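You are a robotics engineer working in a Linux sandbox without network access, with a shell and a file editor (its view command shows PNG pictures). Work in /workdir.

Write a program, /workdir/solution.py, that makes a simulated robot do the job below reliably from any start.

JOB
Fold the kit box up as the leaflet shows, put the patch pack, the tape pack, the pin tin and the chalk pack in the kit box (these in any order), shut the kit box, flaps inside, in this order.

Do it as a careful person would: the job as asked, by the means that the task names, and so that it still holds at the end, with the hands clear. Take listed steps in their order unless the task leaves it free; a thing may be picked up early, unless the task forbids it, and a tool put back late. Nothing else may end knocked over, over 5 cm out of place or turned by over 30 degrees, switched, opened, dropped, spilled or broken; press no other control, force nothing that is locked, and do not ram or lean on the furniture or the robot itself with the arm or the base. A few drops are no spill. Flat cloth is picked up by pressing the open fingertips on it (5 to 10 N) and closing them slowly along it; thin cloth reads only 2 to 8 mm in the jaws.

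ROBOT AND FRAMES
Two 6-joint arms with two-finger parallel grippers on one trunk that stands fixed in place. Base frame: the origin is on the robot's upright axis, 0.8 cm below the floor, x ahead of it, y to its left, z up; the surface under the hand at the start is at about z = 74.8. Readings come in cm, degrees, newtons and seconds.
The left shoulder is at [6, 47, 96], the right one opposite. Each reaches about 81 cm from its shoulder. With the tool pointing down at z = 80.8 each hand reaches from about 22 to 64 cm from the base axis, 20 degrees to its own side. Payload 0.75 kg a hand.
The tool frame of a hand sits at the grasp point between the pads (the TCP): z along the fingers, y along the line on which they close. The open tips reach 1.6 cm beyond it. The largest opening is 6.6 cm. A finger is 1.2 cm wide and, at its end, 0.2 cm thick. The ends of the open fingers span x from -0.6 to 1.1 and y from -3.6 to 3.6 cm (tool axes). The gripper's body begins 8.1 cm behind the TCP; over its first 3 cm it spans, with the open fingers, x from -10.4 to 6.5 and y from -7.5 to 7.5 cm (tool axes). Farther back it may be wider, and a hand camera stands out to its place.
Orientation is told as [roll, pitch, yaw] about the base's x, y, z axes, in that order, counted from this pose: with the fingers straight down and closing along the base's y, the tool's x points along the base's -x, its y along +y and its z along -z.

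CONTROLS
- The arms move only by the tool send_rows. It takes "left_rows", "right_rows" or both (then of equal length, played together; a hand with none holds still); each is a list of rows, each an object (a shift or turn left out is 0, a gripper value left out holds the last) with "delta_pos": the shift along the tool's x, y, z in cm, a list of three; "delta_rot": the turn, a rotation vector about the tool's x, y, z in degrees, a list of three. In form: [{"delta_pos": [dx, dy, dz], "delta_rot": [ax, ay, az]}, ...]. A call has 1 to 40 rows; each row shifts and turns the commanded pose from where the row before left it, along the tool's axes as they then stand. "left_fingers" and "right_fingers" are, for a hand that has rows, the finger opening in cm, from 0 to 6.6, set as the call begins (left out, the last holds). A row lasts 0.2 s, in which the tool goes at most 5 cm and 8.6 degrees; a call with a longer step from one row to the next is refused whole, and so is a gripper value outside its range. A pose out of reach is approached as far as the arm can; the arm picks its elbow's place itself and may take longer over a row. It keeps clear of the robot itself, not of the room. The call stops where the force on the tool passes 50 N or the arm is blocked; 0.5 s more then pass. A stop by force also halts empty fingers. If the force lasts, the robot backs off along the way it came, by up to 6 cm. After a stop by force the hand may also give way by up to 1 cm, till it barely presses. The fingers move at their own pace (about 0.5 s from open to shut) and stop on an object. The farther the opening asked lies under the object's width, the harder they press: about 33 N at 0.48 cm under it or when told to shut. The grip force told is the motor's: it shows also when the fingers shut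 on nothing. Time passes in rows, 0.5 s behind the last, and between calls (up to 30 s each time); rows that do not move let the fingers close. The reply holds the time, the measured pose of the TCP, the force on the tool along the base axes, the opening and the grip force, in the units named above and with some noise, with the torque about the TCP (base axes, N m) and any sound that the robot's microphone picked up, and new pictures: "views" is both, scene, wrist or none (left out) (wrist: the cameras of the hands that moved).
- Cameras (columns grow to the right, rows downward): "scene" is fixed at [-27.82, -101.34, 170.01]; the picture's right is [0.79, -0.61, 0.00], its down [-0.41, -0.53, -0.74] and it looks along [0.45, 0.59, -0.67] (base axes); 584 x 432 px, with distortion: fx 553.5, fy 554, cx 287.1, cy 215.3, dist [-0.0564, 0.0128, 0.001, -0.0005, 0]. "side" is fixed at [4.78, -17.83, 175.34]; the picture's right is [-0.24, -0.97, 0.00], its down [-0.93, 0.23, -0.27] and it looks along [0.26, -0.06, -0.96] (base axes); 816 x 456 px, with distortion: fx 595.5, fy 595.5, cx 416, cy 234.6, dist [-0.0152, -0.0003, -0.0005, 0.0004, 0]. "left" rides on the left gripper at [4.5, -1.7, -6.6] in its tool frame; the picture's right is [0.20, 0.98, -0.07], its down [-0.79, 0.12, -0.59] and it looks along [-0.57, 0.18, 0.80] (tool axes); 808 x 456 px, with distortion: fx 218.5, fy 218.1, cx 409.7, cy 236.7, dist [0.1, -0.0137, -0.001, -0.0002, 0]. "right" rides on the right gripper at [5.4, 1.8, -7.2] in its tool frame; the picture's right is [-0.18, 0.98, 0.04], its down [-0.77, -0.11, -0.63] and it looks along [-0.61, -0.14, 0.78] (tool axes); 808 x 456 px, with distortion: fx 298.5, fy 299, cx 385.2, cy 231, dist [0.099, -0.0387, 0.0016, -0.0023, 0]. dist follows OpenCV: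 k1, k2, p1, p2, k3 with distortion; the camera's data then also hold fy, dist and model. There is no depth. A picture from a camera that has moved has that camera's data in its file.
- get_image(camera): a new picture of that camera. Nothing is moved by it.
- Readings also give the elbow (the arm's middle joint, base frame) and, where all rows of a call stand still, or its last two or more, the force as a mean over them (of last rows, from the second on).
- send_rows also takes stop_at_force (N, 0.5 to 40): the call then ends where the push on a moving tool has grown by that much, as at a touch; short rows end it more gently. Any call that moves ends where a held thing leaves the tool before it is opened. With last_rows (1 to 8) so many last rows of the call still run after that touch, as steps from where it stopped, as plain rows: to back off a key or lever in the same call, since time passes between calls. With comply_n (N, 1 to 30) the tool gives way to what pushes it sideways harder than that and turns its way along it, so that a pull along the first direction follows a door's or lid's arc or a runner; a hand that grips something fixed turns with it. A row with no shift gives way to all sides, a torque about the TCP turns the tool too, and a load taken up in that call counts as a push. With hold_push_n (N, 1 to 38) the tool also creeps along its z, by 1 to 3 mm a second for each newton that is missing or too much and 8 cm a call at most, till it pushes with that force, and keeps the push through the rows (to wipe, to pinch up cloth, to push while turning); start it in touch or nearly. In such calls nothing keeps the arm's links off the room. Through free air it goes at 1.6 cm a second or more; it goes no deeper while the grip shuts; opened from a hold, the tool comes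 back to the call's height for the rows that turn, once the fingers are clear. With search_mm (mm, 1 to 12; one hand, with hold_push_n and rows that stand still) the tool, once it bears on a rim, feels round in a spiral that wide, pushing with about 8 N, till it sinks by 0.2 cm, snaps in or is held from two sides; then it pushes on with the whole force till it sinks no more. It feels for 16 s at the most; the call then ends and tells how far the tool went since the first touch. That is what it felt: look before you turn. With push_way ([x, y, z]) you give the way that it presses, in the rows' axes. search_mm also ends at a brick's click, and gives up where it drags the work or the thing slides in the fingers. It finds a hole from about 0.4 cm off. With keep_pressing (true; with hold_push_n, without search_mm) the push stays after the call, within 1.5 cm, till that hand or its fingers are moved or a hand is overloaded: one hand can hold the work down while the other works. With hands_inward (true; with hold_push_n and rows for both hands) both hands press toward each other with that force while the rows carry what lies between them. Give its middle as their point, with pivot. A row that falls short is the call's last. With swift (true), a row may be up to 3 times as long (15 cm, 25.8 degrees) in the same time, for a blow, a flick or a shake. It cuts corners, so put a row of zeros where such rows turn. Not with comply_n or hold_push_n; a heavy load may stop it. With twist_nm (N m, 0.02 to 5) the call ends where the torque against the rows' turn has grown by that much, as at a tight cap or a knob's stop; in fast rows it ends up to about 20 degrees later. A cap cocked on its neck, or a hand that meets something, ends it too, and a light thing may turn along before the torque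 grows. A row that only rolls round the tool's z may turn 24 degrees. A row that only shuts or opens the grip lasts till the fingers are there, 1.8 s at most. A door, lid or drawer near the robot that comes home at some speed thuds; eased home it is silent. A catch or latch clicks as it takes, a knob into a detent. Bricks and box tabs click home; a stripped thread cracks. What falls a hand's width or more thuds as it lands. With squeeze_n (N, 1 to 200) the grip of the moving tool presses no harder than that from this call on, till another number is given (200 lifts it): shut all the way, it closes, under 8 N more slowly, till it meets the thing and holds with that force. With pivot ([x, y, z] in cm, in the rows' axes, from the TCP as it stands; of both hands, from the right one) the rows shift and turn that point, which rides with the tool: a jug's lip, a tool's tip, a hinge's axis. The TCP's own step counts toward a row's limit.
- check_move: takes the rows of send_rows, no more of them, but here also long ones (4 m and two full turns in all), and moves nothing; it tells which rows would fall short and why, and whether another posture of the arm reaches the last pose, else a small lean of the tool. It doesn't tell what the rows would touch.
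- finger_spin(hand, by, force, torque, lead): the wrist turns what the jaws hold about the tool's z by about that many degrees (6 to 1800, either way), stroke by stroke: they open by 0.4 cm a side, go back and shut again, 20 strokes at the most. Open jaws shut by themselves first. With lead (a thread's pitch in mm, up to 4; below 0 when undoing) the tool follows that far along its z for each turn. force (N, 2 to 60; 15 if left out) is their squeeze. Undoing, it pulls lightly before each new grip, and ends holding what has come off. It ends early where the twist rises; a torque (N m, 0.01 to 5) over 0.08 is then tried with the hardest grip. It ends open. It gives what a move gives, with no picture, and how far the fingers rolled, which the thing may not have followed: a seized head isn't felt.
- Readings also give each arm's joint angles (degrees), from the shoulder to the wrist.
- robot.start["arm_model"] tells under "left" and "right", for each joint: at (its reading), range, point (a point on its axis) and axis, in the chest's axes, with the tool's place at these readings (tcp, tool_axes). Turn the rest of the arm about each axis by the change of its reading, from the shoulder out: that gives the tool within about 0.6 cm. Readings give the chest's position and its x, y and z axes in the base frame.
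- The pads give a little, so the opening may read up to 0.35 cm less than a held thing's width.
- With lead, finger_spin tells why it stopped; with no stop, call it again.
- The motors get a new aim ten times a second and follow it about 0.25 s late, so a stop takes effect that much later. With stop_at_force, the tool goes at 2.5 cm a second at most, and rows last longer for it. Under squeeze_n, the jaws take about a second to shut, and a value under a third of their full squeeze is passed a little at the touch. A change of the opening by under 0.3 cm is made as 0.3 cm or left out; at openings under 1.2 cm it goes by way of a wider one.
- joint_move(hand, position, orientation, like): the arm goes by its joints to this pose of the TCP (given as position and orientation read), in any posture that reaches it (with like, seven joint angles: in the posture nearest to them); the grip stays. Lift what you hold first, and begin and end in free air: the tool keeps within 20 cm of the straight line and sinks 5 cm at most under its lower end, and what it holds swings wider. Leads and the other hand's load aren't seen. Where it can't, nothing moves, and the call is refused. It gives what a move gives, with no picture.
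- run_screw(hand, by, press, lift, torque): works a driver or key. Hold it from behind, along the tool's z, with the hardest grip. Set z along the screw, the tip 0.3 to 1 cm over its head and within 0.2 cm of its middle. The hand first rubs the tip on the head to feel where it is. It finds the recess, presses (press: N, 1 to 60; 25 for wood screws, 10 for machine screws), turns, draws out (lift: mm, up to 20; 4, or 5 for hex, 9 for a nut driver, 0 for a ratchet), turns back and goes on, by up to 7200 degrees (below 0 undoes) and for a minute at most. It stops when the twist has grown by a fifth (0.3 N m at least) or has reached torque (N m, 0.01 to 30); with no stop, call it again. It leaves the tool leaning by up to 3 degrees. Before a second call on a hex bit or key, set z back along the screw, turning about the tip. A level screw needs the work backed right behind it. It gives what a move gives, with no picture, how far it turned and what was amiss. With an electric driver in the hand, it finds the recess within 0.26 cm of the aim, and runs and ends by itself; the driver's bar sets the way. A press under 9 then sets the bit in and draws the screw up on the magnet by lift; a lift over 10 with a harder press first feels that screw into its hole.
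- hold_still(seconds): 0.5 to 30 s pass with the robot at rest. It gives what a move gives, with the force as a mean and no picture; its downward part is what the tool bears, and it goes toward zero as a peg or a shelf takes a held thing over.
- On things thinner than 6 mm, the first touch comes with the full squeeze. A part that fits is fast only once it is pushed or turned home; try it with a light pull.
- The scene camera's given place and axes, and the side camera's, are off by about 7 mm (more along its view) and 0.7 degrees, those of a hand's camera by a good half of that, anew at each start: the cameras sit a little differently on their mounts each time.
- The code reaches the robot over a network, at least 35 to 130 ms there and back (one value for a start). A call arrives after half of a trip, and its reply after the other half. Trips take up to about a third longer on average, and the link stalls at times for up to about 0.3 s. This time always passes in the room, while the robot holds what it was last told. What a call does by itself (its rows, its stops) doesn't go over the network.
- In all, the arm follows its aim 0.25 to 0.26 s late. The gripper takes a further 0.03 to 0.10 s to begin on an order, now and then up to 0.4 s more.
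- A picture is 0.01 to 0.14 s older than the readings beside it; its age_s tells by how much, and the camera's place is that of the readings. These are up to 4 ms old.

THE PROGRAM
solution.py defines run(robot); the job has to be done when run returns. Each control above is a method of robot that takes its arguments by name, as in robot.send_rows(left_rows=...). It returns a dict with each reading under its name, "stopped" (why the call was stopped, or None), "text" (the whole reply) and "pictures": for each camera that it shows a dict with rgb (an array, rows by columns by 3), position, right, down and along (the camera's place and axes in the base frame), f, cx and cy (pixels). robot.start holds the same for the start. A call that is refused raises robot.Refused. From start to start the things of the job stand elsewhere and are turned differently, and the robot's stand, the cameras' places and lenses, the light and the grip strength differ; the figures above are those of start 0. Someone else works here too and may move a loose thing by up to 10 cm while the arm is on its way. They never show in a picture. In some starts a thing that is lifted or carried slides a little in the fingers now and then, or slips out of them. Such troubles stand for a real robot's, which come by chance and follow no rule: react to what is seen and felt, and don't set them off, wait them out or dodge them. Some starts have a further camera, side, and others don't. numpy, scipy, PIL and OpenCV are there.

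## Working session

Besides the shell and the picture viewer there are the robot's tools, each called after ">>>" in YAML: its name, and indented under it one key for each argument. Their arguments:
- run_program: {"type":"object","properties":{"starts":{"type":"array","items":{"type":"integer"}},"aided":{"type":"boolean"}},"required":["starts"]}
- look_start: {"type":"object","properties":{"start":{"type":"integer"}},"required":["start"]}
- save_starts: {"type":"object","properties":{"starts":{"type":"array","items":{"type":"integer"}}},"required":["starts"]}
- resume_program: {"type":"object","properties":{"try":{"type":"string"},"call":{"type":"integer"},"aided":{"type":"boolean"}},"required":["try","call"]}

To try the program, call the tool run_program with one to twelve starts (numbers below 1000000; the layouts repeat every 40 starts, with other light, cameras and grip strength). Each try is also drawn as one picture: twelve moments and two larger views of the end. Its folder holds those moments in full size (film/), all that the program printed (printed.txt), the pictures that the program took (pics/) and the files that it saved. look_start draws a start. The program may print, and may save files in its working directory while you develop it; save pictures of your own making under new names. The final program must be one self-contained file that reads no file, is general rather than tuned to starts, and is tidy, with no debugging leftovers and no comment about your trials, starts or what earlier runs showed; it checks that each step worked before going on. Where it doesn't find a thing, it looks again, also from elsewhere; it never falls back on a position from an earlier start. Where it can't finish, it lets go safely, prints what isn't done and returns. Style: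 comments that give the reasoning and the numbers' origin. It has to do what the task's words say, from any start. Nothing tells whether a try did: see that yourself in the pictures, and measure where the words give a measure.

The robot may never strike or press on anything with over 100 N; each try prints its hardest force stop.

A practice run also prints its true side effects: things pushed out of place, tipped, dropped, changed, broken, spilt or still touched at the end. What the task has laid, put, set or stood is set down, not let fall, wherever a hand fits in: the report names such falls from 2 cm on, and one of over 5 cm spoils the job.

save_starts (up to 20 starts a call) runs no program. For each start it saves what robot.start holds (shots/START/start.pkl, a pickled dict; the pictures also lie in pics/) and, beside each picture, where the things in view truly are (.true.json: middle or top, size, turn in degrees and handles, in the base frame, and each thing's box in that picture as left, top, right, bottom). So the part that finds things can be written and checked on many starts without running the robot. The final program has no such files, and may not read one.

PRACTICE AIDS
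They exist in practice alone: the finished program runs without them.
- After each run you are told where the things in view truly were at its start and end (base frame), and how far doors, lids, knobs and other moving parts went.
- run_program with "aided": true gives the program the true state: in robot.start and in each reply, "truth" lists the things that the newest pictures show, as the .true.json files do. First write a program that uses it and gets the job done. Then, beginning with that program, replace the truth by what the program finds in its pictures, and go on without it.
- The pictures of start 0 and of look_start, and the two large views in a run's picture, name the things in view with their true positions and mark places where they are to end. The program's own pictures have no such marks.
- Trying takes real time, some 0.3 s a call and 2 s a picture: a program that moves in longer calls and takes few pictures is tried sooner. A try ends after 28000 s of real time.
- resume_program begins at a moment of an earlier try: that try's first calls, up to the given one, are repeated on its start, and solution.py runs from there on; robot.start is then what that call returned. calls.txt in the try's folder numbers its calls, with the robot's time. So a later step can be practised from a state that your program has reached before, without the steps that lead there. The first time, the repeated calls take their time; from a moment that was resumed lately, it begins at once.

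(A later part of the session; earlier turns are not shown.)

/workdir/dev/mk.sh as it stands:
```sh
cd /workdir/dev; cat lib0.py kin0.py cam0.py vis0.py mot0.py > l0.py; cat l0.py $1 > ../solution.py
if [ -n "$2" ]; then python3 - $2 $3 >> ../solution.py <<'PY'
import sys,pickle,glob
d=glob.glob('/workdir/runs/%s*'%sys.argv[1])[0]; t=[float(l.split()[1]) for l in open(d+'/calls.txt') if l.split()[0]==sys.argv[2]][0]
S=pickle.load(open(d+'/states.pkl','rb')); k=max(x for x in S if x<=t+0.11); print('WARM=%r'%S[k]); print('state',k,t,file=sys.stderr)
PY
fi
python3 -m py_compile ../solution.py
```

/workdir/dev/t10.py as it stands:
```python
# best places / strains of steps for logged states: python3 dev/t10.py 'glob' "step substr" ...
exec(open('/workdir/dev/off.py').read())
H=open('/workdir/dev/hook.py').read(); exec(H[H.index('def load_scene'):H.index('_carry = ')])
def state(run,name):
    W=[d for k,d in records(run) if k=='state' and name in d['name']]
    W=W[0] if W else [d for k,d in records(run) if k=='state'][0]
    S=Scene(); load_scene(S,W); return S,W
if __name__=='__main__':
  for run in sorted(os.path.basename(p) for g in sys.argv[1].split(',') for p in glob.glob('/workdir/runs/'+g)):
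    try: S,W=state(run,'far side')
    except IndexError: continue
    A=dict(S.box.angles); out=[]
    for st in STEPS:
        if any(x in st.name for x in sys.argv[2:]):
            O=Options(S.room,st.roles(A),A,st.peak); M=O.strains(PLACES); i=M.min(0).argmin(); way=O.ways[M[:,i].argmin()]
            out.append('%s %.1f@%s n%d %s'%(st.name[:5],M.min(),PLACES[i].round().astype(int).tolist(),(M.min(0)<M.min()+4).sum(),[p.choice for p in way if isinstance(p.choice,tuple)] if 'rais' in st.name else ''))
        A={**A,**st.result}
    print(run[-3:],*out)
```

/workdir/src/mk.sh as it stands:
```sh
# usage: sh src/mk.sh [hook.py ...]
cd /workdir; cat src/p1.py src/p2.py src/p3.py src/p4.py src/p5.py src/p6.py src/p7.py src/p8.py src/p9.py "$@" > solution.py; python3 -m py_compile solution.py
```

```bash
cd /workdir && python3 dev/t10.py 070_start136,070_start156 raising bending bringing 2>&1 | tail -9 | cut -c1-250; echo 'VERBOSE=("bending the lid","bringing")' > /tmp/o.py; sh src/mk.sh /tmp/o.py dev/hook.py
```

```text
136 raisi 0.0@[32, -12, 0] n249 [(1, 1, 110)] bendi 0.0@[32, -16, 0] n999  bring 0.0@[36, -16, -52] n139 
156 raisi 0.0@[30, -14, 0] n159 [(1, 1, 110)] bendi 0.0@[30, -16, 0] n955  bring 0.0@[36, -16, -52] n109 
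```

>>> run_program:
  starts: [125,136,142,151,156,158,160,161,163,168]
  aided: true

```text
start 125: the program ran to its end; ended at 2651 s after 1378 calls; force stops 0; side effects: none; picture: runs/086_start125/film.png
truly, at the start (base frame, cm): kit box middle [42.7, -12.5, 75.1], turned 160.0 degrees; patch pack middle [47.2, 18.7, 75.9], turned 76.0 degrees; kit box inside top [42.6, -12.6, 75.3], turned 160.0 degrees; tape pack middle [53.5, 31.0, 75.8], turned -157.0 degrees; pin tin middle [38.8, 21.2, 76.0], turned -86.0 degrees; chalk pack middle [37.7, 10.1, 75.8], turned 64.0 degrees; side wall middle [38.3, 38.9, 81.2], turned -66.0 degrees; kit box right side middle [32.0, -8.6, 75.1], turned to -0.0 degrees (shut 90.0, open 0.0); kit box right back ear middle [28.4, -18.7, 75.1], turned to 0.0 degrees (shut 90.0, open 0.0); side wall middle [35.8, 44.4, 81.2], turned -66.0 degrees; kit box right front ear middle [35.7, 1.5, 75.1], turned to -0.0 degrees (shut 90.0, open 0.0); slotted block middle [37.0, 41.7, 76.2], turned -66.0 degrees; kit box inner wall middle [48.4, 3.3, 75.1], turned to -0.0 degrees (shut 90.0, open 0.0); kit box back wall middle [39.0, -22.6, 75.1], turned to -0.0 degrees (shut 90.0, open 0.0); kit box wall top middle [47.4, 0.5, 75.1], turned to -0.0 degrees (shut 90.0, open 0.0); kit box right lid wing middle [25.8, -29.2, 75.1], turned to 0.0 degrees (shut 90.0, open 0.0)
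truly, at the end (base frame, cm): kit box middle [45.4, 8.7, 75.1], turned 164.0 degrees; patch pack middle [40.0, 4.9, 76.2], turned 73.0 degrees; kit box inside top [45.3, 8.6, 75.3], turned 164.0 degrees; tape pack middle [42.9, 12.5, 76.1], turned 164.0 degrees; pin tin middle [50.4, 9.0, 76.3], turned -134.0 degrees; chalk pack middle [47.3, 2.8, 76.1], turned -15.0 degrees; side wall middle [35.8, 44.4, 81.2], turned -66.0 degrees; side wall middle [38.3, 38.9, 81.2], turned -66.0 degrees; slotted block middle [37.0, 41.7, 76.2], turned -66.0 degrees; reel rod middle [38.7, 55.0, 81.5], turned 87.0 degrees; rod collar middle [20.9, 50.1, 75.4], turned 108.0 degrees; rod collar middle [29.3, 53.1, 75.4], turned 67.0 degrees; reel rod middle [47.1, 54.5, 81.5], turned 87.0 degrees; rod block middle [42.9, 54.7, 76.3], turned -93.0 degrees; kit box wall top middle [47.6, 16.3, 80.4], turned to 91.7 degrees (shut 90.0, open 0.0); kit box right side middle [37.0, 11.1, 77.8], turned to 89.3 degrees (shut 90.0, open 0.0)
truly, parts that move: kit box right side turns from 90 (shut) to 0 (open) degrees: -0 at the start, -0 to 131.7 on the way, 89.3 at the end; kit box right back ear turns from 90 (shut) to 0 (open) degrees: 0 at the start, -0.3 to 154.6 on the way, 89.2 at the end; kit box right front ear turns from 90 (shut) to 0 (open) degrees: -0 at the start, -0.3 to 158 on the way, 89.6 at the end; kit box inner wall turns from 90 (shut) to 0 (open) degrees: -0 at the start, -0.5 to 125.7 on the way, 87.6 at the end; kit box back wall turns from 90 (shut) to 0 (open) degrees: -0 at the start, -1.5 to 90.6 on the way, 48.6 at the end; kit box wall top turns from 90 (shut) to 0 (open) degrees: -0 at the start, -0.2 to 94 on the way, 91.7 at the end; kit box right lid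 wing turns from 90 (shut) to 0 (open) degrees: 0 at the start, 0 to 104.5 on the way, 59.2 at the end; kit box lid flap turns from 90 (shut) to 0 (open) degrees: 0 at the start, 0 to 170.8 on the way, 102.4 at the end
Stopped: the box is not to be made out in the pictures. Not done: bringing the lid's wings inside; shutting the lid.
sim 2650 real 2308

start 136: the program ran to its end; ended at 2410 s after 1252 calls; force stops 0; side effects: none; picture: runs/086_start136/film.png
truly, at the start (base frame, cm): kit box middle [39.7, -24.1, 74.2], turned 161.0 degrees; patch pack middle [31.9, -0.3, 75.0], turned 6.0 degrees; kit box inside top [39.6, -24.3, 74.3], turned 161.0 degrees; tape pack middle [54.1, 15.1, 74.9], turned -68.0 degrees; pin tin middle [33.1, 12.0, 75.0], turned 61.0 degrees; chalk pack middle [47.9, 8.7, 74.9], turned 109.0 degrees; kit box right side middle [29.0, -20.5, 74.2], turned to -0.0 degrees (shut 90.0, open 0.0); kit box front wall middle [43.2, -13.9, 74.2], turned to -0.0 degrees (shut 90.0, open 0.0); kit box right front ear middle [32.5, -10.3, 74.2], turned to -0.0 degrees (shut 90.0, open 0.0); kit box back wall middle [36.2, -34.4, 74.2], turned to -0.0 degrees (shut 90.0, open 0.0); kit box right back ear middle [25.5, -30.7, 74.2], turned to 0.0 degrees (shut 90.0, open 0.0); side wall middle [48.5, 26.5, 80.1], turned -70.0 degrees; kit box wall top middle [44.2, -11.0, 74.2], turned to -0.0 degrees (shut 90.0, open 0.0); kit box left side middle [50.4, -27.8, 74.2], turned to -0.0 degrees (shut 90.0, open 0.0); kit box inner wall middle [45.1, -8.3, 74.2], turned to -0.0 degrees (shut 90.0, open 0.0); side wall middle [46.5, 32.1, 80.1], turned -70.0 degrees
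truly, at the end (base frame, cm): kit box middle [36.8, -3.2, 74.2], turned 140.0 degrees; kit box inside top [36.7, -3.3, 74.3], turned 140.0 degrees; reel rod middle [42.1, 40.3, 81.1], turned 103.0 degrees; rod collar middle [30.8, 34.3, 74.5], turned 85.0 degrees; rod collar middle [29.2, 41.8, 74.5], turned 114.0 degrees; side wall middle [46.5, 32.1, 80.1], turned -70.0 degrees; reel rod middle [51.1, 42.4, 81.1], turned 103.0 degrees; side wall middle [48.5, 26.5, 80.1], turned -70.0 degrees; rod block middle [46.6, 41.4, 75.5], turned -77.0 degrees; slotted block middle [47.5, 29.3, 75.2], turned -70.0 degrees; dispenser base middle [50.5, 56.7, 75.2], turned -83.0 degrees; kit box back wall middle [31.5, -9.4, 76.8], turned to 90.4 degrees (shut 90.0, open 0.0)
truly, parts that move: kit box right side turns from 90 (shut) to 0 (open) degrees: -0 at the start, -0 to 138.7 on the way, 89.6 at the end; kit box front wall turns from 90 (shut) to 0 (open) degrees: -0 at the start, -0.2 to 91.2 on the way, 89.5 at the end; kit box right front ear turns from 90 (shut) to 0 (open) degrees: -0 at the start, -8.4 to 162.3 on the way, 89.6 at the end; kit box back wall turns from 90 (shut) to 0 (open) degrees: -0 at the start, -0.4 to 90.6 on the way, 90.4 at the end; kit box right back ear turns from 90 (shut) to 0 (open) degrees: 0 at the start, -8.4 to 156.3 on the way, 90 at the end; kit box wall top turns from 90 (shut) to 0 (open) degrees: -0 at the start, -0.3 to 94.4 on the way, 92.7 at the end; kit box left side turns from 90 (shut) to 0 (open) degrees: -0 at the start, -0 to 138.5 on the way, 89.8 at the end; kit box inner wall turns from 90 (shut) to 0 (open) degrees: -0 at the start, -0.5 to 128.4 on the way, 86.5 at the end
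The kit box is folded, packed and shut.
sim 2410 real 1994

start 142: the program ran to its end; ended at 2433 s after 1269 calls; force stops 0; side effects: none; picture: runs/086_start142/film.png
truly, at the start (base frame, cm): kit box middle [37.7, -16.9, 75.1], turned 170.0 degrees; patch pack middle [37.1, 25.0, 76.0], turned 106.0 degrees; kit box inside top [37.6, -17.1, 75.2], turned 170.0 degrees; tape pack middle [48.4, 15.9, 75.8], turned 171.0 degrees; pin tin middle [57.9, 13.4, 75.9], turned 175.0 degrees; chalk pack middle [52.3, 0.4, 75.9], turned 26.0 degrees; kit box right side middle [26.5, -15.0, 75.1], turned to -0.0 degrees (shut 90.0, open 0.0); kit box right back ear middle [24.7, -25.6, 75.1], turned to 0.0 degrees (shut 90.0, open 0.0); kit box back wall middle [35.9, -27.6, 75.1], turned to -0.0 degrees (shut 90.0, open 0.0); kit box right front ear middle [28.3, -4.4, 75.1], turned to -0.0 degrees (shut 90.0, open 0.0); kit box front wall middle [39.5, -6.2, 75.1], turned to -0.0 degrees (shut 90.0, open 0.0); kit box wall top middle [40.0, -3.3, 75.1], turned to -0.0 degrees (shut 90.0, open 0.0); kit box left side middle [48.8, -18.8, 75.1], turned to -0.0 degrees (shut 90.0, open 0.0); kit box inner wall middle [40.4, -0.4, 75.1], turned to -0.0 degrees (shut 90.0, open 0.0); kit box left back ear middle [47.0, -29.4, 75.1], turned to 0.0 degrees (shut 90.0, open 0.0); kit box left front ear middle [50.6, -8.2, 75.1], turned to -0.0 degrees (shut 90.0, open 0.0)
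truly, at the end (base frame, cm): kit box middle [37.6, -2.4, 75.1], turned 141.0 degrees; kit box inside top [37.5, -2.6, 75.2], turned 141.0 degrees; rod collar middle [41.2, 46.8, 75.4], turned 86.0 degrees; side wall middle [52.2, 33.0, 80.9], turned -135.0 degrees; reel rod middle [54.2, 49.3, 81.9], turned 83.0 degrees; side wall middle [56.3, 37.2, 80.9], turned -135.0 degrees; rod collar middle [45.0, 57.3, 75.4], turned 51.0 degrees; slotted block middle [54.2, 35.1, 76.1], turned -135.0 degrees; kit box back wall middle [32.6, -8.8, 77.7], turned to 90.5 degrees (shut 90.0, open 0.0); rod block middle [58.7, 48.8, 76.3], turned -97.0 degrees; reel rod middle [63.2, 48.3, 81.9], turned 83.0 degrees
truly, parts that move: kit box right side turns from 90 (shut) to 0 (open) degrees: -0 at the start, -0 to 143.8 on the way, 89.7 at the end; kit box right back ear turns from 90 (shut) to 0 (open) degrees: 0 at the start, -20.3 to 157.1 on the way, 92.8 at the end; kit box back wall turns from 90 (shut) to 0 (open) degrees: -0 at the start, -0.4 to 90.6 on the way, 90.5 at the end; kit box right front ear turns from 90 (shut) to 0 (open) degrees: -0 at the start, -20.4 to 161.4 on the way, 89.6 at the end; kit box front wall turns from 90 (shut) to 0 (open) degrees: -0 at the start, -0.1 to 90.5 on the way, 89.5 at the end; kit box wall top turns from 90 (shut) to 0 (open) degrees: -0 at the start, -0.3 to 94.1 on the way, 92.4 at the end; kit box left side turns from 90 (shut) to 0 (open) degrees: -0 at the start, -0 to 140.8 on the way, 89.7 at the end; kit box inner wall turns from 90 (shut) to 0 (open) degrees: -0 at the start, -0.3 to 130.5 on the way, 86.8 at the end
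The kit box is folded, packed and shut.
sim 2432 real 2027

start 151: the program ran to its end; ended at 2357 s after 1249 calls; force stops 0; side effects: none; picture: runs/086_start151/film.png
truly, at the start (base frame, cm): kit box middle [36.6, -8.8, 75.0], turned 166.0 degrees; patch pack middle [29.9, 23.0, 75.8], turned -6.0 degrees; kit box inside top [36.5, -9.0, 75.2], turned 166.0 degrees; tape pack middle [38.4, 18.4, 75.7], turned -100.0 degrees; pin tin middle [38.4, 29.2, 75.9], turned -145.0 degrees; chalk pack middle [47.1, 24.0, 75.9], turned 170.0 degrees; kit box front wall middle [39.2, 1.7, 75.0], turned to -0.0 degrees (shut 90.0, open 0.0); kit box wall top middle [39.9, 4.5, 75.0], turned to -0.0 degrees (shut 90.0, open 0.0); kit box right front ear middle [28.2, 4.4, 75.0], turned to -0.0 degrees (shut 90.0, open 0.0); kit box right side middle [25.6, -6.1, 75.0], turned to -0.0 degrees (shut 90.0, open 0.0); kit box inner wall middle [40.7, 7.4, 75.0], turned to -0.0 degrees (shut 90.0, open 0.0); kit box left front ear middle [50.1, -1.2, 75.0], turned to -0.0 degrees (shut 90.0, open 0.0); kit box left side middle [47.5, -11.6, 75.0], turned to -0.0 degrees (shut 90.0, open 0.0); side wall middle [50.2, 42.0, 81.2], turned -123.0 degrees; kit box back wall middle [33.9, -19.3, 75.0], turned to -0.0 degrees (shut 90.0, open 0.0); kit box right back ear middle [23.0, -16.5, 75.0], turned to 0.0 degrees (shut 90.0, open 0.0)
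truly, at the end (base frame, cm): kit box inside top [35.7, -1.0, 75.2], turned 139.0 degrees; side wall middle [50.2, 42.0, 81.2], turned -123.0 degrees; rod collar middle [28.4, 56.3, 75.4], turned 124.0 degrees; reel rod middle [41.5, 59.1, 82.2], turned 88.0 degrees; side wall middle [53.6, 47.2, 81.2], turned -123.0 degrees; slotted block middle [51.9, 44.6, 76.1], turned -123.0 degrees; reel rod middle [51.0, 58.8, 82.2], turned 88.0 degrees; rod block middle [46.2, 59.0, 76.3], turned -92.0 degrees; rod collar middle [27.1, 66.3, 75.4], turned 139.0 degrees; kit box right side middle [29.3, 4.8, 77.7], turned to 89.8 degrees (shut 90.0, open 0.0); kit box right lid wing middle [29.5, 4.4, 77.9], turned to 88.1 degrees (shut 90.0, open 0.0); kit box wall top middle [41.0, 5.0, 80.3], turned to 92.1 degrees (shut 90.0, open 0.0); kit box back wall middle [30.5, -7.0, 77.7], turned to 90.5 degrees (shut 90.0, open 0.0)
truly, parts that move: kit box front wall turns from 90 (shut) to 0 (open) degrees: -0 at the start, -0.1 to 91.4 on the way, 89.5 at the end; kit box wall top turns from 90 (shut) to 0 (open) degrees: -0 at the start, -0.1 to 93.9 on the way, 92.1 at the end; kit box right front ear turns from 90 (shut) to 0 (open) degrees: -0 at the start, -18.2 to 159.5 on the way, 89.6 at the end; kit box right side turns from 90 (shut) to 0 (open) degrees: -0 at the start, -0 to 141.5 on the way, 89.8 at the end; kit box inner wall turns from 90 (shut) to 0 (open) degrees: -0 at the start, -0.4 to 125.9 on the way, 87.1 at the end; kit box left front ear turns from 90 (shut) to 0 (open) degrees: -0 at the start, -10 to 156.9 on the way, 89.6 at the end; kit box left side turns from 90 (shut) to 0 (open) degrees: -0 at the start, -0 to 139.4 on the way, 89.8 at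 the end; kit box back wall turns from 90 (shut) to 0 (open) degrees: -0 at the start, -1.5 to 90.7 on the way, 90.5 at the end
The kit box is folded, packed and shut.
sim 2356 real 1968

start 156: the program ran to its end; ended at 2366 s after 1231 calls; force stops 0; side effects: none; picture: runs/086_start156/film.png
truly, at the start (base frame, cm): kit box middle [34.5, -11.3, 73.7], turned 157.0 degrees; patch pack middle [45.2, 22.3, 74.6], turned -60.0 degrees; kit box inside top [34.5, -11.5, 73.9], turned 157.0 degrees; tape pack middle [32.9, 27.2, 74.4], turned 89.0 degrees; pin tin middle [60.8, 15.4, 74.6], turned 18.0 degrees; chalk pack middle [57.7, 21.7, 74.5], turned 137.0 degrees; kit box front wall middle [38.7, -1.3, 73.7], turned to -0.0 degrees (shut 90.0, open 0.0); kit box wall top middle [39.9, 1.5, 73.7], turned to -0.0 degrees (shut 90.0, open 0.0); kit box right front ear middle [28.2, 3.0, 73.7], turned to -0.0 degrees (shut 90.0, open 0.0); kit box right side middle [24.1, -6.9, 73.7], turned to -0.0 degrees (shut 90.0, open 0.0); kit box inner wall middle [41.0, 4.2, 73.7], turned to -0.0 degrees (shut 90.0, open 0.0); kit box left front ear middle [49.1, -5.7, 73.7], turned to -0.0 degrees (shut 90.0, open 0.0); kit box left side middle [45.0, -15.7, 73.7], turned to -0.0 degrees (shut 90.0, open 0.0); kit box back wall middle [30.4, -21.3, 73.7], turned to -0.0 degrees (shut 90.0, open 0.0); kit box right back ear middle [20.0, -16.9, 73.7], turned to 0.0 degrees (shut 90.0, open 0.0); kit box left back ear middle [40.8, -25.6, 73.7], turned to 0.0 degrees (shut 90.0, open 0.0)
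truly, at the end (base frame, cm): kit box middle [50.7, 17.3, 73.7], turned 145.0 degrees; patch pack middle [46.0, 16.1, 74.9], turned 54.0 degrees; kit box inside top [50.6, 17.1, 73.9], turned 145.0 degrees; tape pack middle [49.8, 20.9, 74.7], turned -37.0 degrees; pin tin middle [55.9, 16.2, 74.9], turned -4.0 degrees; chalk pack middle [51.5, 11.9, 74.8], turned 144.0 degrees; side wall middle [49.0, 36.4, 79.6], turned -131.0 degrees; kit box right side middle [43.6, 22.3, 76.4], turned to 89.6 degrees (shut 90.0, open 0.0); side wall middle [52.9, 40.8, 79.6], turned -131.0 degrees; rod collar middle [38.5, 58.6, 74.0], turned 57.0 degrees; slotted block middle [51.0, 38.6, 74.8], turned -131.0 degrees; kit box right lid wing middle [32.7, 7.5, 81.3], turned to 65.1 degrees (shut 90.0, open 0.0); kit box right back ear middle [41.6, 14.3, 76.4], turned to 93.5 degrees (shut 90.0, open 0.0); reel rod middle [53.9, 55.0, 80.2], turned 40.0 degrees; kit box wall top middle [55.2, 23.7, 79.0], turned to 88.8 degrees (shut 90.0, open 0.0); rod collar middle [38.1, 65.3, 74.0], turned 60.0 degrees
truly, parts that move: kit box front wall turns from 90 (shut) to 0 (open) degrees: -0 at the start, -0.1 to 90.9 on the way, 89.5 at the end; kit box wall top turns from 90 (shut) to 0 (open) degrees: -0 at the start, -0.5 to 94.5 on the way, 88.8 at the end; kit box right front ear turns from 90 (shut) to 0 (open) degrees: -0 at the start, -12.2 to 161.5 on the way, 89.6 at the end; kit box right side turns from 90 (shut) to 0 (open) degrees: -0 at the start, -0 to 140.5 on the way, 89.6 at the end; kit box inner wall turns from 90 (shut) to 0 (open) degrees: -0 at the start, -0.5 to 133.3 on the way, 90.4 at the end; kit box left front ear turns from 90 (shut) to 0 (open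) degrees: -0 at the start, -8.5 to 157.8 on the way, 89.6 at the end; kit box left side turns from 90 (shut) to 0 (open) degrees: -0 at the start, -0 to 138.7 on the way, 89.6 at the end; kit box back wall turns from 90 (shut) to 0 (open) degrees: -0 at the start, -0.4 to 87.4 on the way, 10.9 at the end
Stopped: the box is not to be made out in the pictures. Not done: bringing the lid's wings inside; shutting the lid.
sim 2366 real 1987

start 158: the program ran to its end; ended at 5325 s after 2479 calls; force stops 1, the hardest at 69 N; side effects: none; picture: runs/086_start158/film.png
truly, at the start (base frame, cm): kit box middle [45.0, -11.9, 74.3], turned -174.0 degrees; patch pack middle [64.5, 18.5, 75.1], turned -133.0 degrees; kit box inside top [45.0, -12.1, 74.4], turned -174.0 degrees; tape pack middle [52.9, 29.0, 75.0], turned -123.0 degrees; pin tin middle [28.9, 12.0, 75.2], turned -101.0 degrees; chalk pack middle [44.9, 14.1, 75.1], turned 128.0 degrees; side wall middle [48.8, 39.7, 80.3], turned -91.0 degrees; side wall middle [48.9, 45.8, 80.3], turned -91.0 degrees; kit box right front ear middle [32.7, -2.3, 74.3], turned to -0.0 degrees (shut 90.0, open 0.0); kit box right side middle [33.8, -13.0, 74.3], turned to -0.0 degrees (shut 90.0, open 0.0); slotted block middle [48.8, 42.7, 75.3], turned -91.0 degrees; kit box front wall middle [44.0, -1.1, 74.3], turned to -0.0 degrees (shut 90.0, open 0.0); reel rod middle [41.4, 55.1, 81.5], turned 93.0 degrees; kit box wall top middle [43.7, 1.8, 74.3], turned to -0.0 degrees (shut 90.0, open 0.0); kit box inner wall middle [43.4, 4.8, 74.3], turned to -0.0 degrees (shut 90.0, open 0.0); rod collar middle [30.4, 46.6, 74.6], turned 55.0 degrees
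truly, at the end (base frame, cm): kit box middle [47.5, 9.9, 74.3], turned 153.0 degrees; patch pack middle [41.7, 8.2, 75.4], turned -118.0 degrees; kit box inside top [47.5, 9.8, 74.4], turned 153.0 degrees; tape pack middle [45.3, 13.5, 75.3], turned -22.0 degrees; pin tin middle [48.6, 5.1, 75.5], turned 53.0 degrees; chalk pack middle [47.6, 4.9, 77.5], turned -118.0 degrees; reel rod middle [41.4, 55.1, 81.5], turned 93.0 degrees; side wall middle [48.8, 39.7, 80.3], turned -91.0 degrees; side wall middle [48.9, 45.8, 80.3], turned -91.0 degrees; rod collar middle [33.5, 56.0, 74.6], turned 105.0 degrees; slotted block middle [48.8, 42.7, 75.3], turned -91.0 degrees; reel rod middle [51.0, 55.5, 81.5], turned 93.0 degrees; kit box right side middle [39.8, 13.8, 76.9], turned to 90.2 degrees (shut 90.0, open 0.0); kit box right lid wing middle [34.2, 4.0, 86.4], turned to 59.6 degrees (shut 90.0, open 0.0); rod block middle [46.2, 55.3, 75.6], turned -87.0 degrees; kit box wall top middle [51.0, 17.0, 79.6], turned to 88.9 degrees (shut 90.0, open 0.0)
truly, parts that move: kit box right front ear turns from 90 (shut) to 0 (open) degrees: -0 at the start, -5.6 to 158.6 on the way, 89.6 at the end; kit box right side turns from 90 (shut) to 0 (open) degrees: -0 at the start, -0 to 137.4 on the way, 90.2 at the end; kit box front wall turns from 90 (shut) to 0 (open) degrees: -0 at the start, -0.3 to 91.4 on the way, 89.5 at the end; kit box wall top turns from 90 (shut) to 0 (open) degrees: -0 at the start, -0.3 to 98.3 on the way, 88.9 at the end; kit box inner wall turns from 90 (shut) to 0 (open) degrees: -0 at the start, -0.4 to 130.4 on the way, 90.3 at the end; kit box right lid wing turns from 90 (shut) to 0 (open) degrees: 0 at the start, 0 to 106.9 on the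 way, 59.6 at the end; kit box right back ear turns from 90 (shut) to 0 (open) degrees: 0 at the start, -5.6 to 154.2 on the way, 90 at the end; kit box lid flap turns from 90 (shut) to 0 (open) degrees: 0 at the start, 0 to 172 on the way, 102.8 at the end
Stopped: bringing the lid's wings inside did not succeed. Not done: bringing the lid's wings inside; shutting the lid.
sim 5324 real 4745

start 160: the program ran to its end; ended at 2498 s after 1175 calls; force stops 1, the hardest at 50 N; side effects: none; picture: runs/086_start160/film.png
truly, at the start (base frame, cm): kit box middle [36.8, -32.0, 74.9], turned 157.0 degrees; patch pack middle [53.9, -11.6, 75.8], turned 46.0 degrees; kit box inside top [36.7, -32.1, 75.1], turned 157.0 degrees; tape pack middle [49.6, -1.1, 75.7], turned 91.0 degrees; pin tin middle [35.9, 6.1, 75.8], turned -159.0 degrees; chalk pack middle [33.0, -5.8, 75.7], turned -147.0 degrees; kit box back wall middle [32.6, -41.9, 74.9], turned to -0.0 degrees (shut 90.0, open 0.0); kit box right back ear middle [22.2, -37.5, 74.9], turned to 0.0 degrees (shut 90.0, open 0.0); kit box right side middle [26.3, -27.6, 74.9], turned to -0.0 degrees (shut 90.0, open 0.0); kit box left back ear middle [43.0, -46.2, 74.9], turned to 0.0 degrees (shut 90.0, open 0.0); kit box left side middle [47.2, -36.3, 74.9], turned to -0.0 degrees (shut 90.0, open 0.0); kit box lid middle [28.6, -51.4, 74.9], turned to 0.0 degrees (shut 90.0, open 0.0); kit box right front ear middle [30.5, -17.7, 74.9], turned to -0.0 degrees (shut 90.0, open 0.0); kit box front wall middle [41.0, -22.0, 74.9], turned to -0.0 degrees (shut 90.0, open 0.0); kit box right lid wing middle [19.0, -47.8, 74.9], turned to 0.0 degrees (shut 90.0, open 0.0); leaflet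 middle [62.1, -38.5, 88.1], turned -100.0 degrees
truly, at the end (base frame, cm): kit box middle [36.7, 13.3, 74.9], turned -171.0 degrees; patch pack middle [42.1, 35.6, 75.8], turned 121.0 degrees; kit box inside top [36.8, 13.1, 75.1], turned -171.0 degrees; tape pack middle [33.8, 35.3, 75.7], turned -149.0 degrees; pin tin middle [39.8, 49.3, 75.8], turned -9.0 degrees; chalk pack middle [43.8, 57.3, 75.7], turned -150.0 degrees; kit box wall top middle [35.6, 21.1, 80.3], turned to 77.9 degrees (shut 90.0, open 0.0); rod collar middle [40.2, 41.7, 75.3], turned 114.0 degrees; kit box front wall middle [35.5, 21.4, 77.6], turned to 89.6 degrees (shut 90.0, open 0.0); kit box inner wall middle [35.6, 20.7, 77.8], turned to 101.1 degrees (shut 90.0, open 0.0); reel rod middle [50.4, 30.8, 81.7], turned 99.0 degrees; rod collar middle [40.8, 26.0, 75.3], turned 130.0 degrees; kit box right side middle [28.1, 12.0, 77.6], turned to 88.8 degrees (shut 90.0, open 0.0); leaflet middle [62.1, -38.5, 88.1], turned -100.0 degrees; rod block middle [54.8, 31.5, 76.2], turned -81.0 degrees; kit box left side middle [45.3, 14.6, 77.6], turned to 88.8 degrees (shut 90.0, open 0.0)
truly, parts that move: kit box back wall turns from 90 (shut) to 0 (open) degrees: -0 at the start, -0.5 to 0.1 on the way, -0 at the end; kit box right back ear turns from 90 (shut) to 0 (open) degrees: 0 at the start, -6.8 to 156.8 on the way, 92.8 at the end; kit box right side turns from 90 (shut) to 0 (open) degrees: -0 at the start, -0 to 138 on the way, 88.8 at the end; kit box left back ear turns from 90 (shut) to 0 (open) degrees: 0 at the start, -6.1 to 156.4 on the way, 92.5 at the end; kit box left side turns from 90 (shut) to 0 (open) degrees: -0 at the start, -0 to 137.6 on the way,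 88.8 at the end; kit box lid turns from 90 (shut) to 0 (open) degrees: 0 at the start, 0 to 0 on the way, -0 at the end; kit box right front ear turns from 90 (shut) to 0 (open) degrees: -0 at the start, -6.9 to 165.5 on the way, 89.6 at the end; kit box front wall turns from 90 (shut) to 0 (open) degrees: -0 at the start, -0.1 to 100.2 on the way, 89.6 at the end
Stopped: locking the front wall did not succeed. Not done: locking the front wall; folding up the near wing; folding up the far wi
sim 2498 real 2155

start 161: the program ran to its end; ended at 2488 s after 1273 calls; force stops 0; side effects: none; picture: runs/086_start161/film.png
truly, at the start (base frame, cm): kit box middle [36.5, -26.4, 73.4], turned 165.0 degrees; patch pack middle [54.2, 13.0, 74.3], turned -117.0 degrees; kit box inside top [36.4, -26.5, 73.6], turned 165.0 degrees; tape pack middle [47.8, 7.9, 74.2], turned -12.0 degrees; pin tin middle [30.7, 6.1, 74.3], turned 36.0 degrees; chalk pack middle [37.5, -3.2, 74.2], turned 74.0 degrees; kit box left side middle [47.4, -29.3, 73.4], turned to -0.0 degrees (shut 90.0, open 0.0); kit box back wall middle [33.7, -36.9, 73.4], turned to -0.0 degrees (shut 90.0, open 0.0); kit box front wall middle [39.2, -15.9, 73.4], turned to -0.0 degrees (shut 90.0, open 0.0); kit box right side middle [25.5, -23.5, 73.4], turned to -0.0 degrees (shut 90.0, open 0.0); kit box left back ear middle [44.7, -39.7, 73.4], turned to 0.0 degrees (shut 90.0, open 0.0); kit box left front ear middle [50.1, -18.9, 73.4], turned to -0.0 degrees (shut 90.0, open 0.0); kit box wall top middle [40.0, -13.0, 73.4], turned to -0.0 degrees (shut 90.0, open 0.0); leaflet middle [62.8, -26.4, 86.6], turned -102.0 degrees; kit box inner wall middle [40.7, -10.2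, 73.4], turned to -0.0 degrees (shut 90.0, open 0.0); kit box right back ear middle [22.8, -33.9, 73.4], turned to 0.0 degrees (shut 90.0, open 0.0)
truly, at the end (base frame, cm): kit box inside top [35.1, -6.3, 73.6], turned 139.0 degrees; reel rod middle [47.2, 42.6, 80.4], turned 87.0 degrees; rod collar middle [37.6, 36.1, 73.8], turned 72.0 degrees; rod collar middle [38.8, 42.8, 73.8], turned 82.0 degrees; side wall middle [50.3, 27.9, 79.0], turned -80.0 degrees; reel rod middle [56.4, 42.2, 80.4], turned 87.0 degrees; rod block middle [51.8, 42.4, 74.7], turned -93.0 degrees; side wall middle [51.3, 22.4, 79.0], turned -80.0 degrees; slotted block middle [50.8, 25.2, 74.4], turned -80.0 degrees; kit box back wall middle [29.9, -12.3, 76.1], turned to 90.4 degrees (shut 90.0, open 0.0); kit box left lid wing middle [41.3, -11.8, 76.3], turned to 88.0 degrees (shut 90.0, open 0.0)
truly, parts that move: kit box left side turns from 90 (shut) to 0 (open) degrees: -0 at the start, -0 to 142.5 on the way, 89.7 at the end; kit box back wall turns from 90 (shut) to 0 (open) degrees: -0 at the start, -0.9 to 90.6 on the way, 90.4 at the end; kit box front wall turns from 90 (shut) to 0 (open) degrees: -0 at the start, -0.1 to 91.4 on the way, 89.5 at the end; kit box right side turns from 90 (shut) to 0 (open) degrees: -0 at the start, -0 to 138.3 on the way, 89.8 at the end; kit box left back ear turns from 90 (shut) to 0 (open) degrees: 0 at the start, -17.3 to 158 on the way, 93.2 at the end; kit box left front ear turns from 90 (shut) to 0 (open) degrees: -0 at the start, -17.3 to 160.6 on the way, 89.6 at the end; kit box wall top turns from 90 (shut) to 0 (open) degrees: -0 at the start, -0.6 to 94.7 on the way, 91.7 at the end; kit box inner wall turns from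 90 (shut) to 0 (open) degrees: -0 at the start, -0.4 to 126.5 on the way, 87.6 at the end
The kit box is folded, packed and shut.
sim 2487 real 2001

start 163: the program ran to its end; ended at 2558 s after 1259 calls; force stops 0; side effects: none; picture: runs/086_start163/film.png
truly, at the start (base frame, cm): kit box middle [39.1, -20.7, 73.8], turned -166.0 degrees; patch pack middle [42.5, 11.8, 74.7], turned 136.0 degrees; kit box inside top [39.2, -20.9, 74.0], turned -166.0 degrees; tape pack middle [41.3, 24.5, 74.5], turned -87.0 degrees; pin tin middle [64.2, 9.2, 74.7], turned -92.0 degrees; chalk pack middle [32.9, 10.2, 74.6], turned 158.0 degrees; kit box front wall middle [36.5, -10.2, 73.8], turned to -0.0 degrees (shut 90.0, open 0.0); kit box right front ear middle [25.5, -13.0, 73.8], turned to -0.0 degrees (shut 90.0, open 0.0); kit box wall top middle [35.7, -7.3, 73.8], turned to -0.0 degrees (shut 90.0, open 0.0); kit box inner wall middle [35.0, -4.4, 73.8], turned to -0.0 degrees (shut 90.0, open 0.0); kit box right side middle [28.2, -23.5, 73.8], turned to -0.0 degrees (shut 90.0, open 0.0); kit box left front ear middle [47.5, -7.5, 73.8], turned to -0.0 degrees (shut 90.0, open 0.0); kit box left side middle [50.1, -17.9, 73.8], turned to -0.0 degrees (shut 90.0, open 0.0); kit box back wall middle [41.8, -31.2, 73.8], turned to -0.0 degrees (shut 90.0, open 0.0); kit box right back ear middle [30.8, -33.9, 73.8], turned to 0.0 degrees (shut 90.0, open 0.0); side wall middle [50.5, 34.4, 79.5], turned -99.0 degrees
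truly, at the end (base frame, cm): kit box inside top [35.9, -3.0, 74.0], turned 140.0 degrees; side wall middle [50.5, 34.4, 79.5], turned -99.0 degrees; reel rod middle [50.3, 49.0, 81.1], turned 89.0 degrees; side wall middle [51.4, 40.0, 79.5], turned -99.0 degrees; rod collar middle [35.7, 56.1, 74.2], turned 110.0 degrees; slotted block middle [50.9, 37.2, 74.8], turned -99.0 degrees; rod block middle [55.2, 48.9, 75.2], turned -91.0 degrees; reel rod middle [60.0, 48.8, 81.1], turned 89.0 degrees; kit box back wall middle [30.7, -9.1, 76.5], turned to 89.8 degrees (shut 90.0, open 0.0)
truly, parts that move: kit box front wall turns from 90 (shut) to 0 (open) degrees: -0 at the start, -0.1 to 91.6 on the way, 89.5 at the end; kit box right front ear turns from 90 (shut) to 0 (open) degrees: -0 at the start, -3.3 to 161.2 on the way, 89.6 at the end; kit box wall top turns from 90 (shut) to 0 (open) degrees: -0 at the start, -0.6 to 94.1 on the way, 92.1 at the end; kit box inner wall turns from 90 (shut) to 0 (open) degrees: -0 at the start, -0.4 to 135.3 on the way, 87.1 at the end; kit box right side turns from 90 (shut) to 0 (open) degrees: -0 at the start, -0 to 136.1 on the way, 90.1 at the end; kit box left front ear turns from 90 (shut) to 0 (open) degrees: -0 at the start, -11.3 to 157.8 on the way, 89.6 at the end; kit box left side turns from 90 (shut) to 0 (open) degrees: -0 at the start, -0 to 140.1 on the way, 89.7 at the end; kit box back wall turns from 90 (shut) to 0 (open) degrees: -0 at the start, -0.6 to 90.6 on the way, 89.8 at the end
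The kit box is folded, packed and shut.
sim 2558 real 2081

start 168: the program ran to its end; ended at 2330 s after 1213 calls; force stops 1, the hardest at 58 N; side effects: none; picture: runs/086_start168/film.png
truly, at the start (base frame, cm): kit box middle [31.3, -16.1, 73.9], turned 158.0 degrees; patch pack middle [26.4, 16.4, 74.7], turned -178.0 degrees; kit box inside top [31.2, -16.2, 74.0], turned 158.0 degrees; tape pack middle [55.7, -0.6, 74.7], turned -162.0 degrees; pin tin middle [40.0, 12.7, 74.8], turned -135.0 degrees; chalk pack middle [56.6, 11.6, 74.6], turned -81.0 degrees; kit box inner wall middle [37.7, -0.6, 73.9], turned to -0.0 degrees (shut 90.0, open 0.0); side wall middle [49.0, 27.5, 79.8], turned -88.0 degrees; kit box right front ear middle [24.9, -1.8, 73.9], turned to -0.0 degrees (shut 90.0, open 0.0); kit box wall top middle [36.5, -3.3, 73.9], turned to -0.0 degrees (shut 90.0, open 0.0); kit box front wall middle [35.4, -6.1, 73.9], turned to -0.0 degrees (shut 90.0, open 0.0); kit box right side middle [20.8, -11.8, 73.9], turned to -0.0 degrees (shut 90.0, open 0.0); side wall middle [48.7, 33.4, 79.8], turned -88.0 degrees; slotted block middle [48.9, 30.5, 74.9], turned -88.0 degrees; rod collar middle [22.2, 37.0, 74.2], turned 84.0 degrees; kit box right back ear middle [16.8, -21.7, 73.9], turned to 0.0 degrees (shut 90.0, open 0.0)
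truly, at the end (base frame, cm): kit box middle [36.3, -2.8, 73.9], turned 141.0 degrees; kit box inside top [36.2, -2.9, 74.0], turned 141.0 degrees; reel rod middle [35.4, 45.8, 80.6], turned 83.0 degrees; reel rod middle [44.2, 44.7, 80.6], turned 83.0 degrees; rod collar middle [22.2, 37.0, 74.2], turned 84.0 degrees; rod collar middle [25.9, 49.3, 74.2], turned 118.0 degrees; rod block middle [39.8, 45.3, 75.1], turned -97.0 degrees; side wall middle [48.7, 33.4, 79.8], turned -88.0 degrees; side wall middle [49.0, 27.5, 79.8], turned -88.0 degrees; slotted block middle [48.9, 30.5, 74.9], turned -88.0 degrees; dispenser base middle [41.2, 60.2, 74.9], turned -92.0 degrees; yellow ribbon reel middle [27.0, 68.5, 74.8], turned 134.0 degrees; kit box back wall middle [31.1, -9.1, 76.5], turned to 90.4 degrees (shut 90.0, open 0.0)
truly, parts that move: kit box inner wall turns from 90 (shut) to 0 (open) degrees: -0 at the start, -0.3 to 126.2 on the way, 87.1 at the end; kit box right front ear turns from 90 (shut) to 0 (open) degrees: -0 at the start, -11.5 to 157.1 on the way, 89.6 at the end; kit box wall top turns from 90 (shut) to 0 (open) degrees: -0 at the start, -0 to 94.1 on the way, 92.1 at the end; kit box front wall turns from 90 (shut) to 0 (open) degrees: -0 at the start, -0.1 to 92.5 on the way, 89.5 at the end; kit box right side turns from 90 (shut) to 0 (open) degrees: -0 at the start, -0 to 139.9 on the way, 90.9 at the end; kit box right back ear turns from 90 (shut) to 0 (open) degrees: 0 at the start, -11.5 to 153.3 on the way, 91 at the end; kit box left lid wing turns from 90 (shut) to 0 (open) degrees: 0 at the start, 0 to 107.5 on the way, 88 at the end; kit box lid turns from 90 (shut) to 0 (open) degrees: 0 at the start, -0.1 to 92.6 on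 the way, 92.6 at the end
The kit box is folded, packed and shut.
sim 2329 real 1921
```

```bash
cd /workdir; ls; wc -l src/*.py; ls runs 2>/dev/null | tail -15; cat dev/lg.sh; cat dev/sm.sh
```

```text
__pycache__
dev
pics
runs
shots
solution.py
src
start0
   388 src/p1.py
   142 src/p2.py
   100 src/p3.py
   306 src/p4.py
   149 src/p5.py
   475 src/p6.py
   142 src/p7.py
   203 src/p8.py
   254 src/p9.py
  2159 total
081_start125
082_start158
083_start125
084_start125
085_start125
086_start125
086_start136
086_start142
086_start151
086_start156
086_start158
086_start160
086_start161
086_start163
086_start168
# sh dev/lg.sh RUN "from" "to"  -> compact log section
awk "/^$3/{if(p)exit} /^$2/{p=1} p" /workdir/runs/$1/log.txt | sed 's/^ *//; s/  */ /g; s/\[ /[/g; s/ \]/]/g; s/-0\.\([] ]\)/0\1/g; s/\.\([] ]\)/\1/g; s/\([^0-9]\)0\./\1./g' | cut -c1-170
# sh dev/sm.sh RUN ["from" ["to"]] -> log without the moves
sh /workdir/dev/lg.sh $1 "${2:- *[a-z]}" "${3:-zzz}" | grep -v -E '^[mw] [lr] \[' | sed 's/np.float64//g; s/array//g; s/folding up the //; s/turning in the //; s/ |$//; s/ | $//' | cut -c1-150
```

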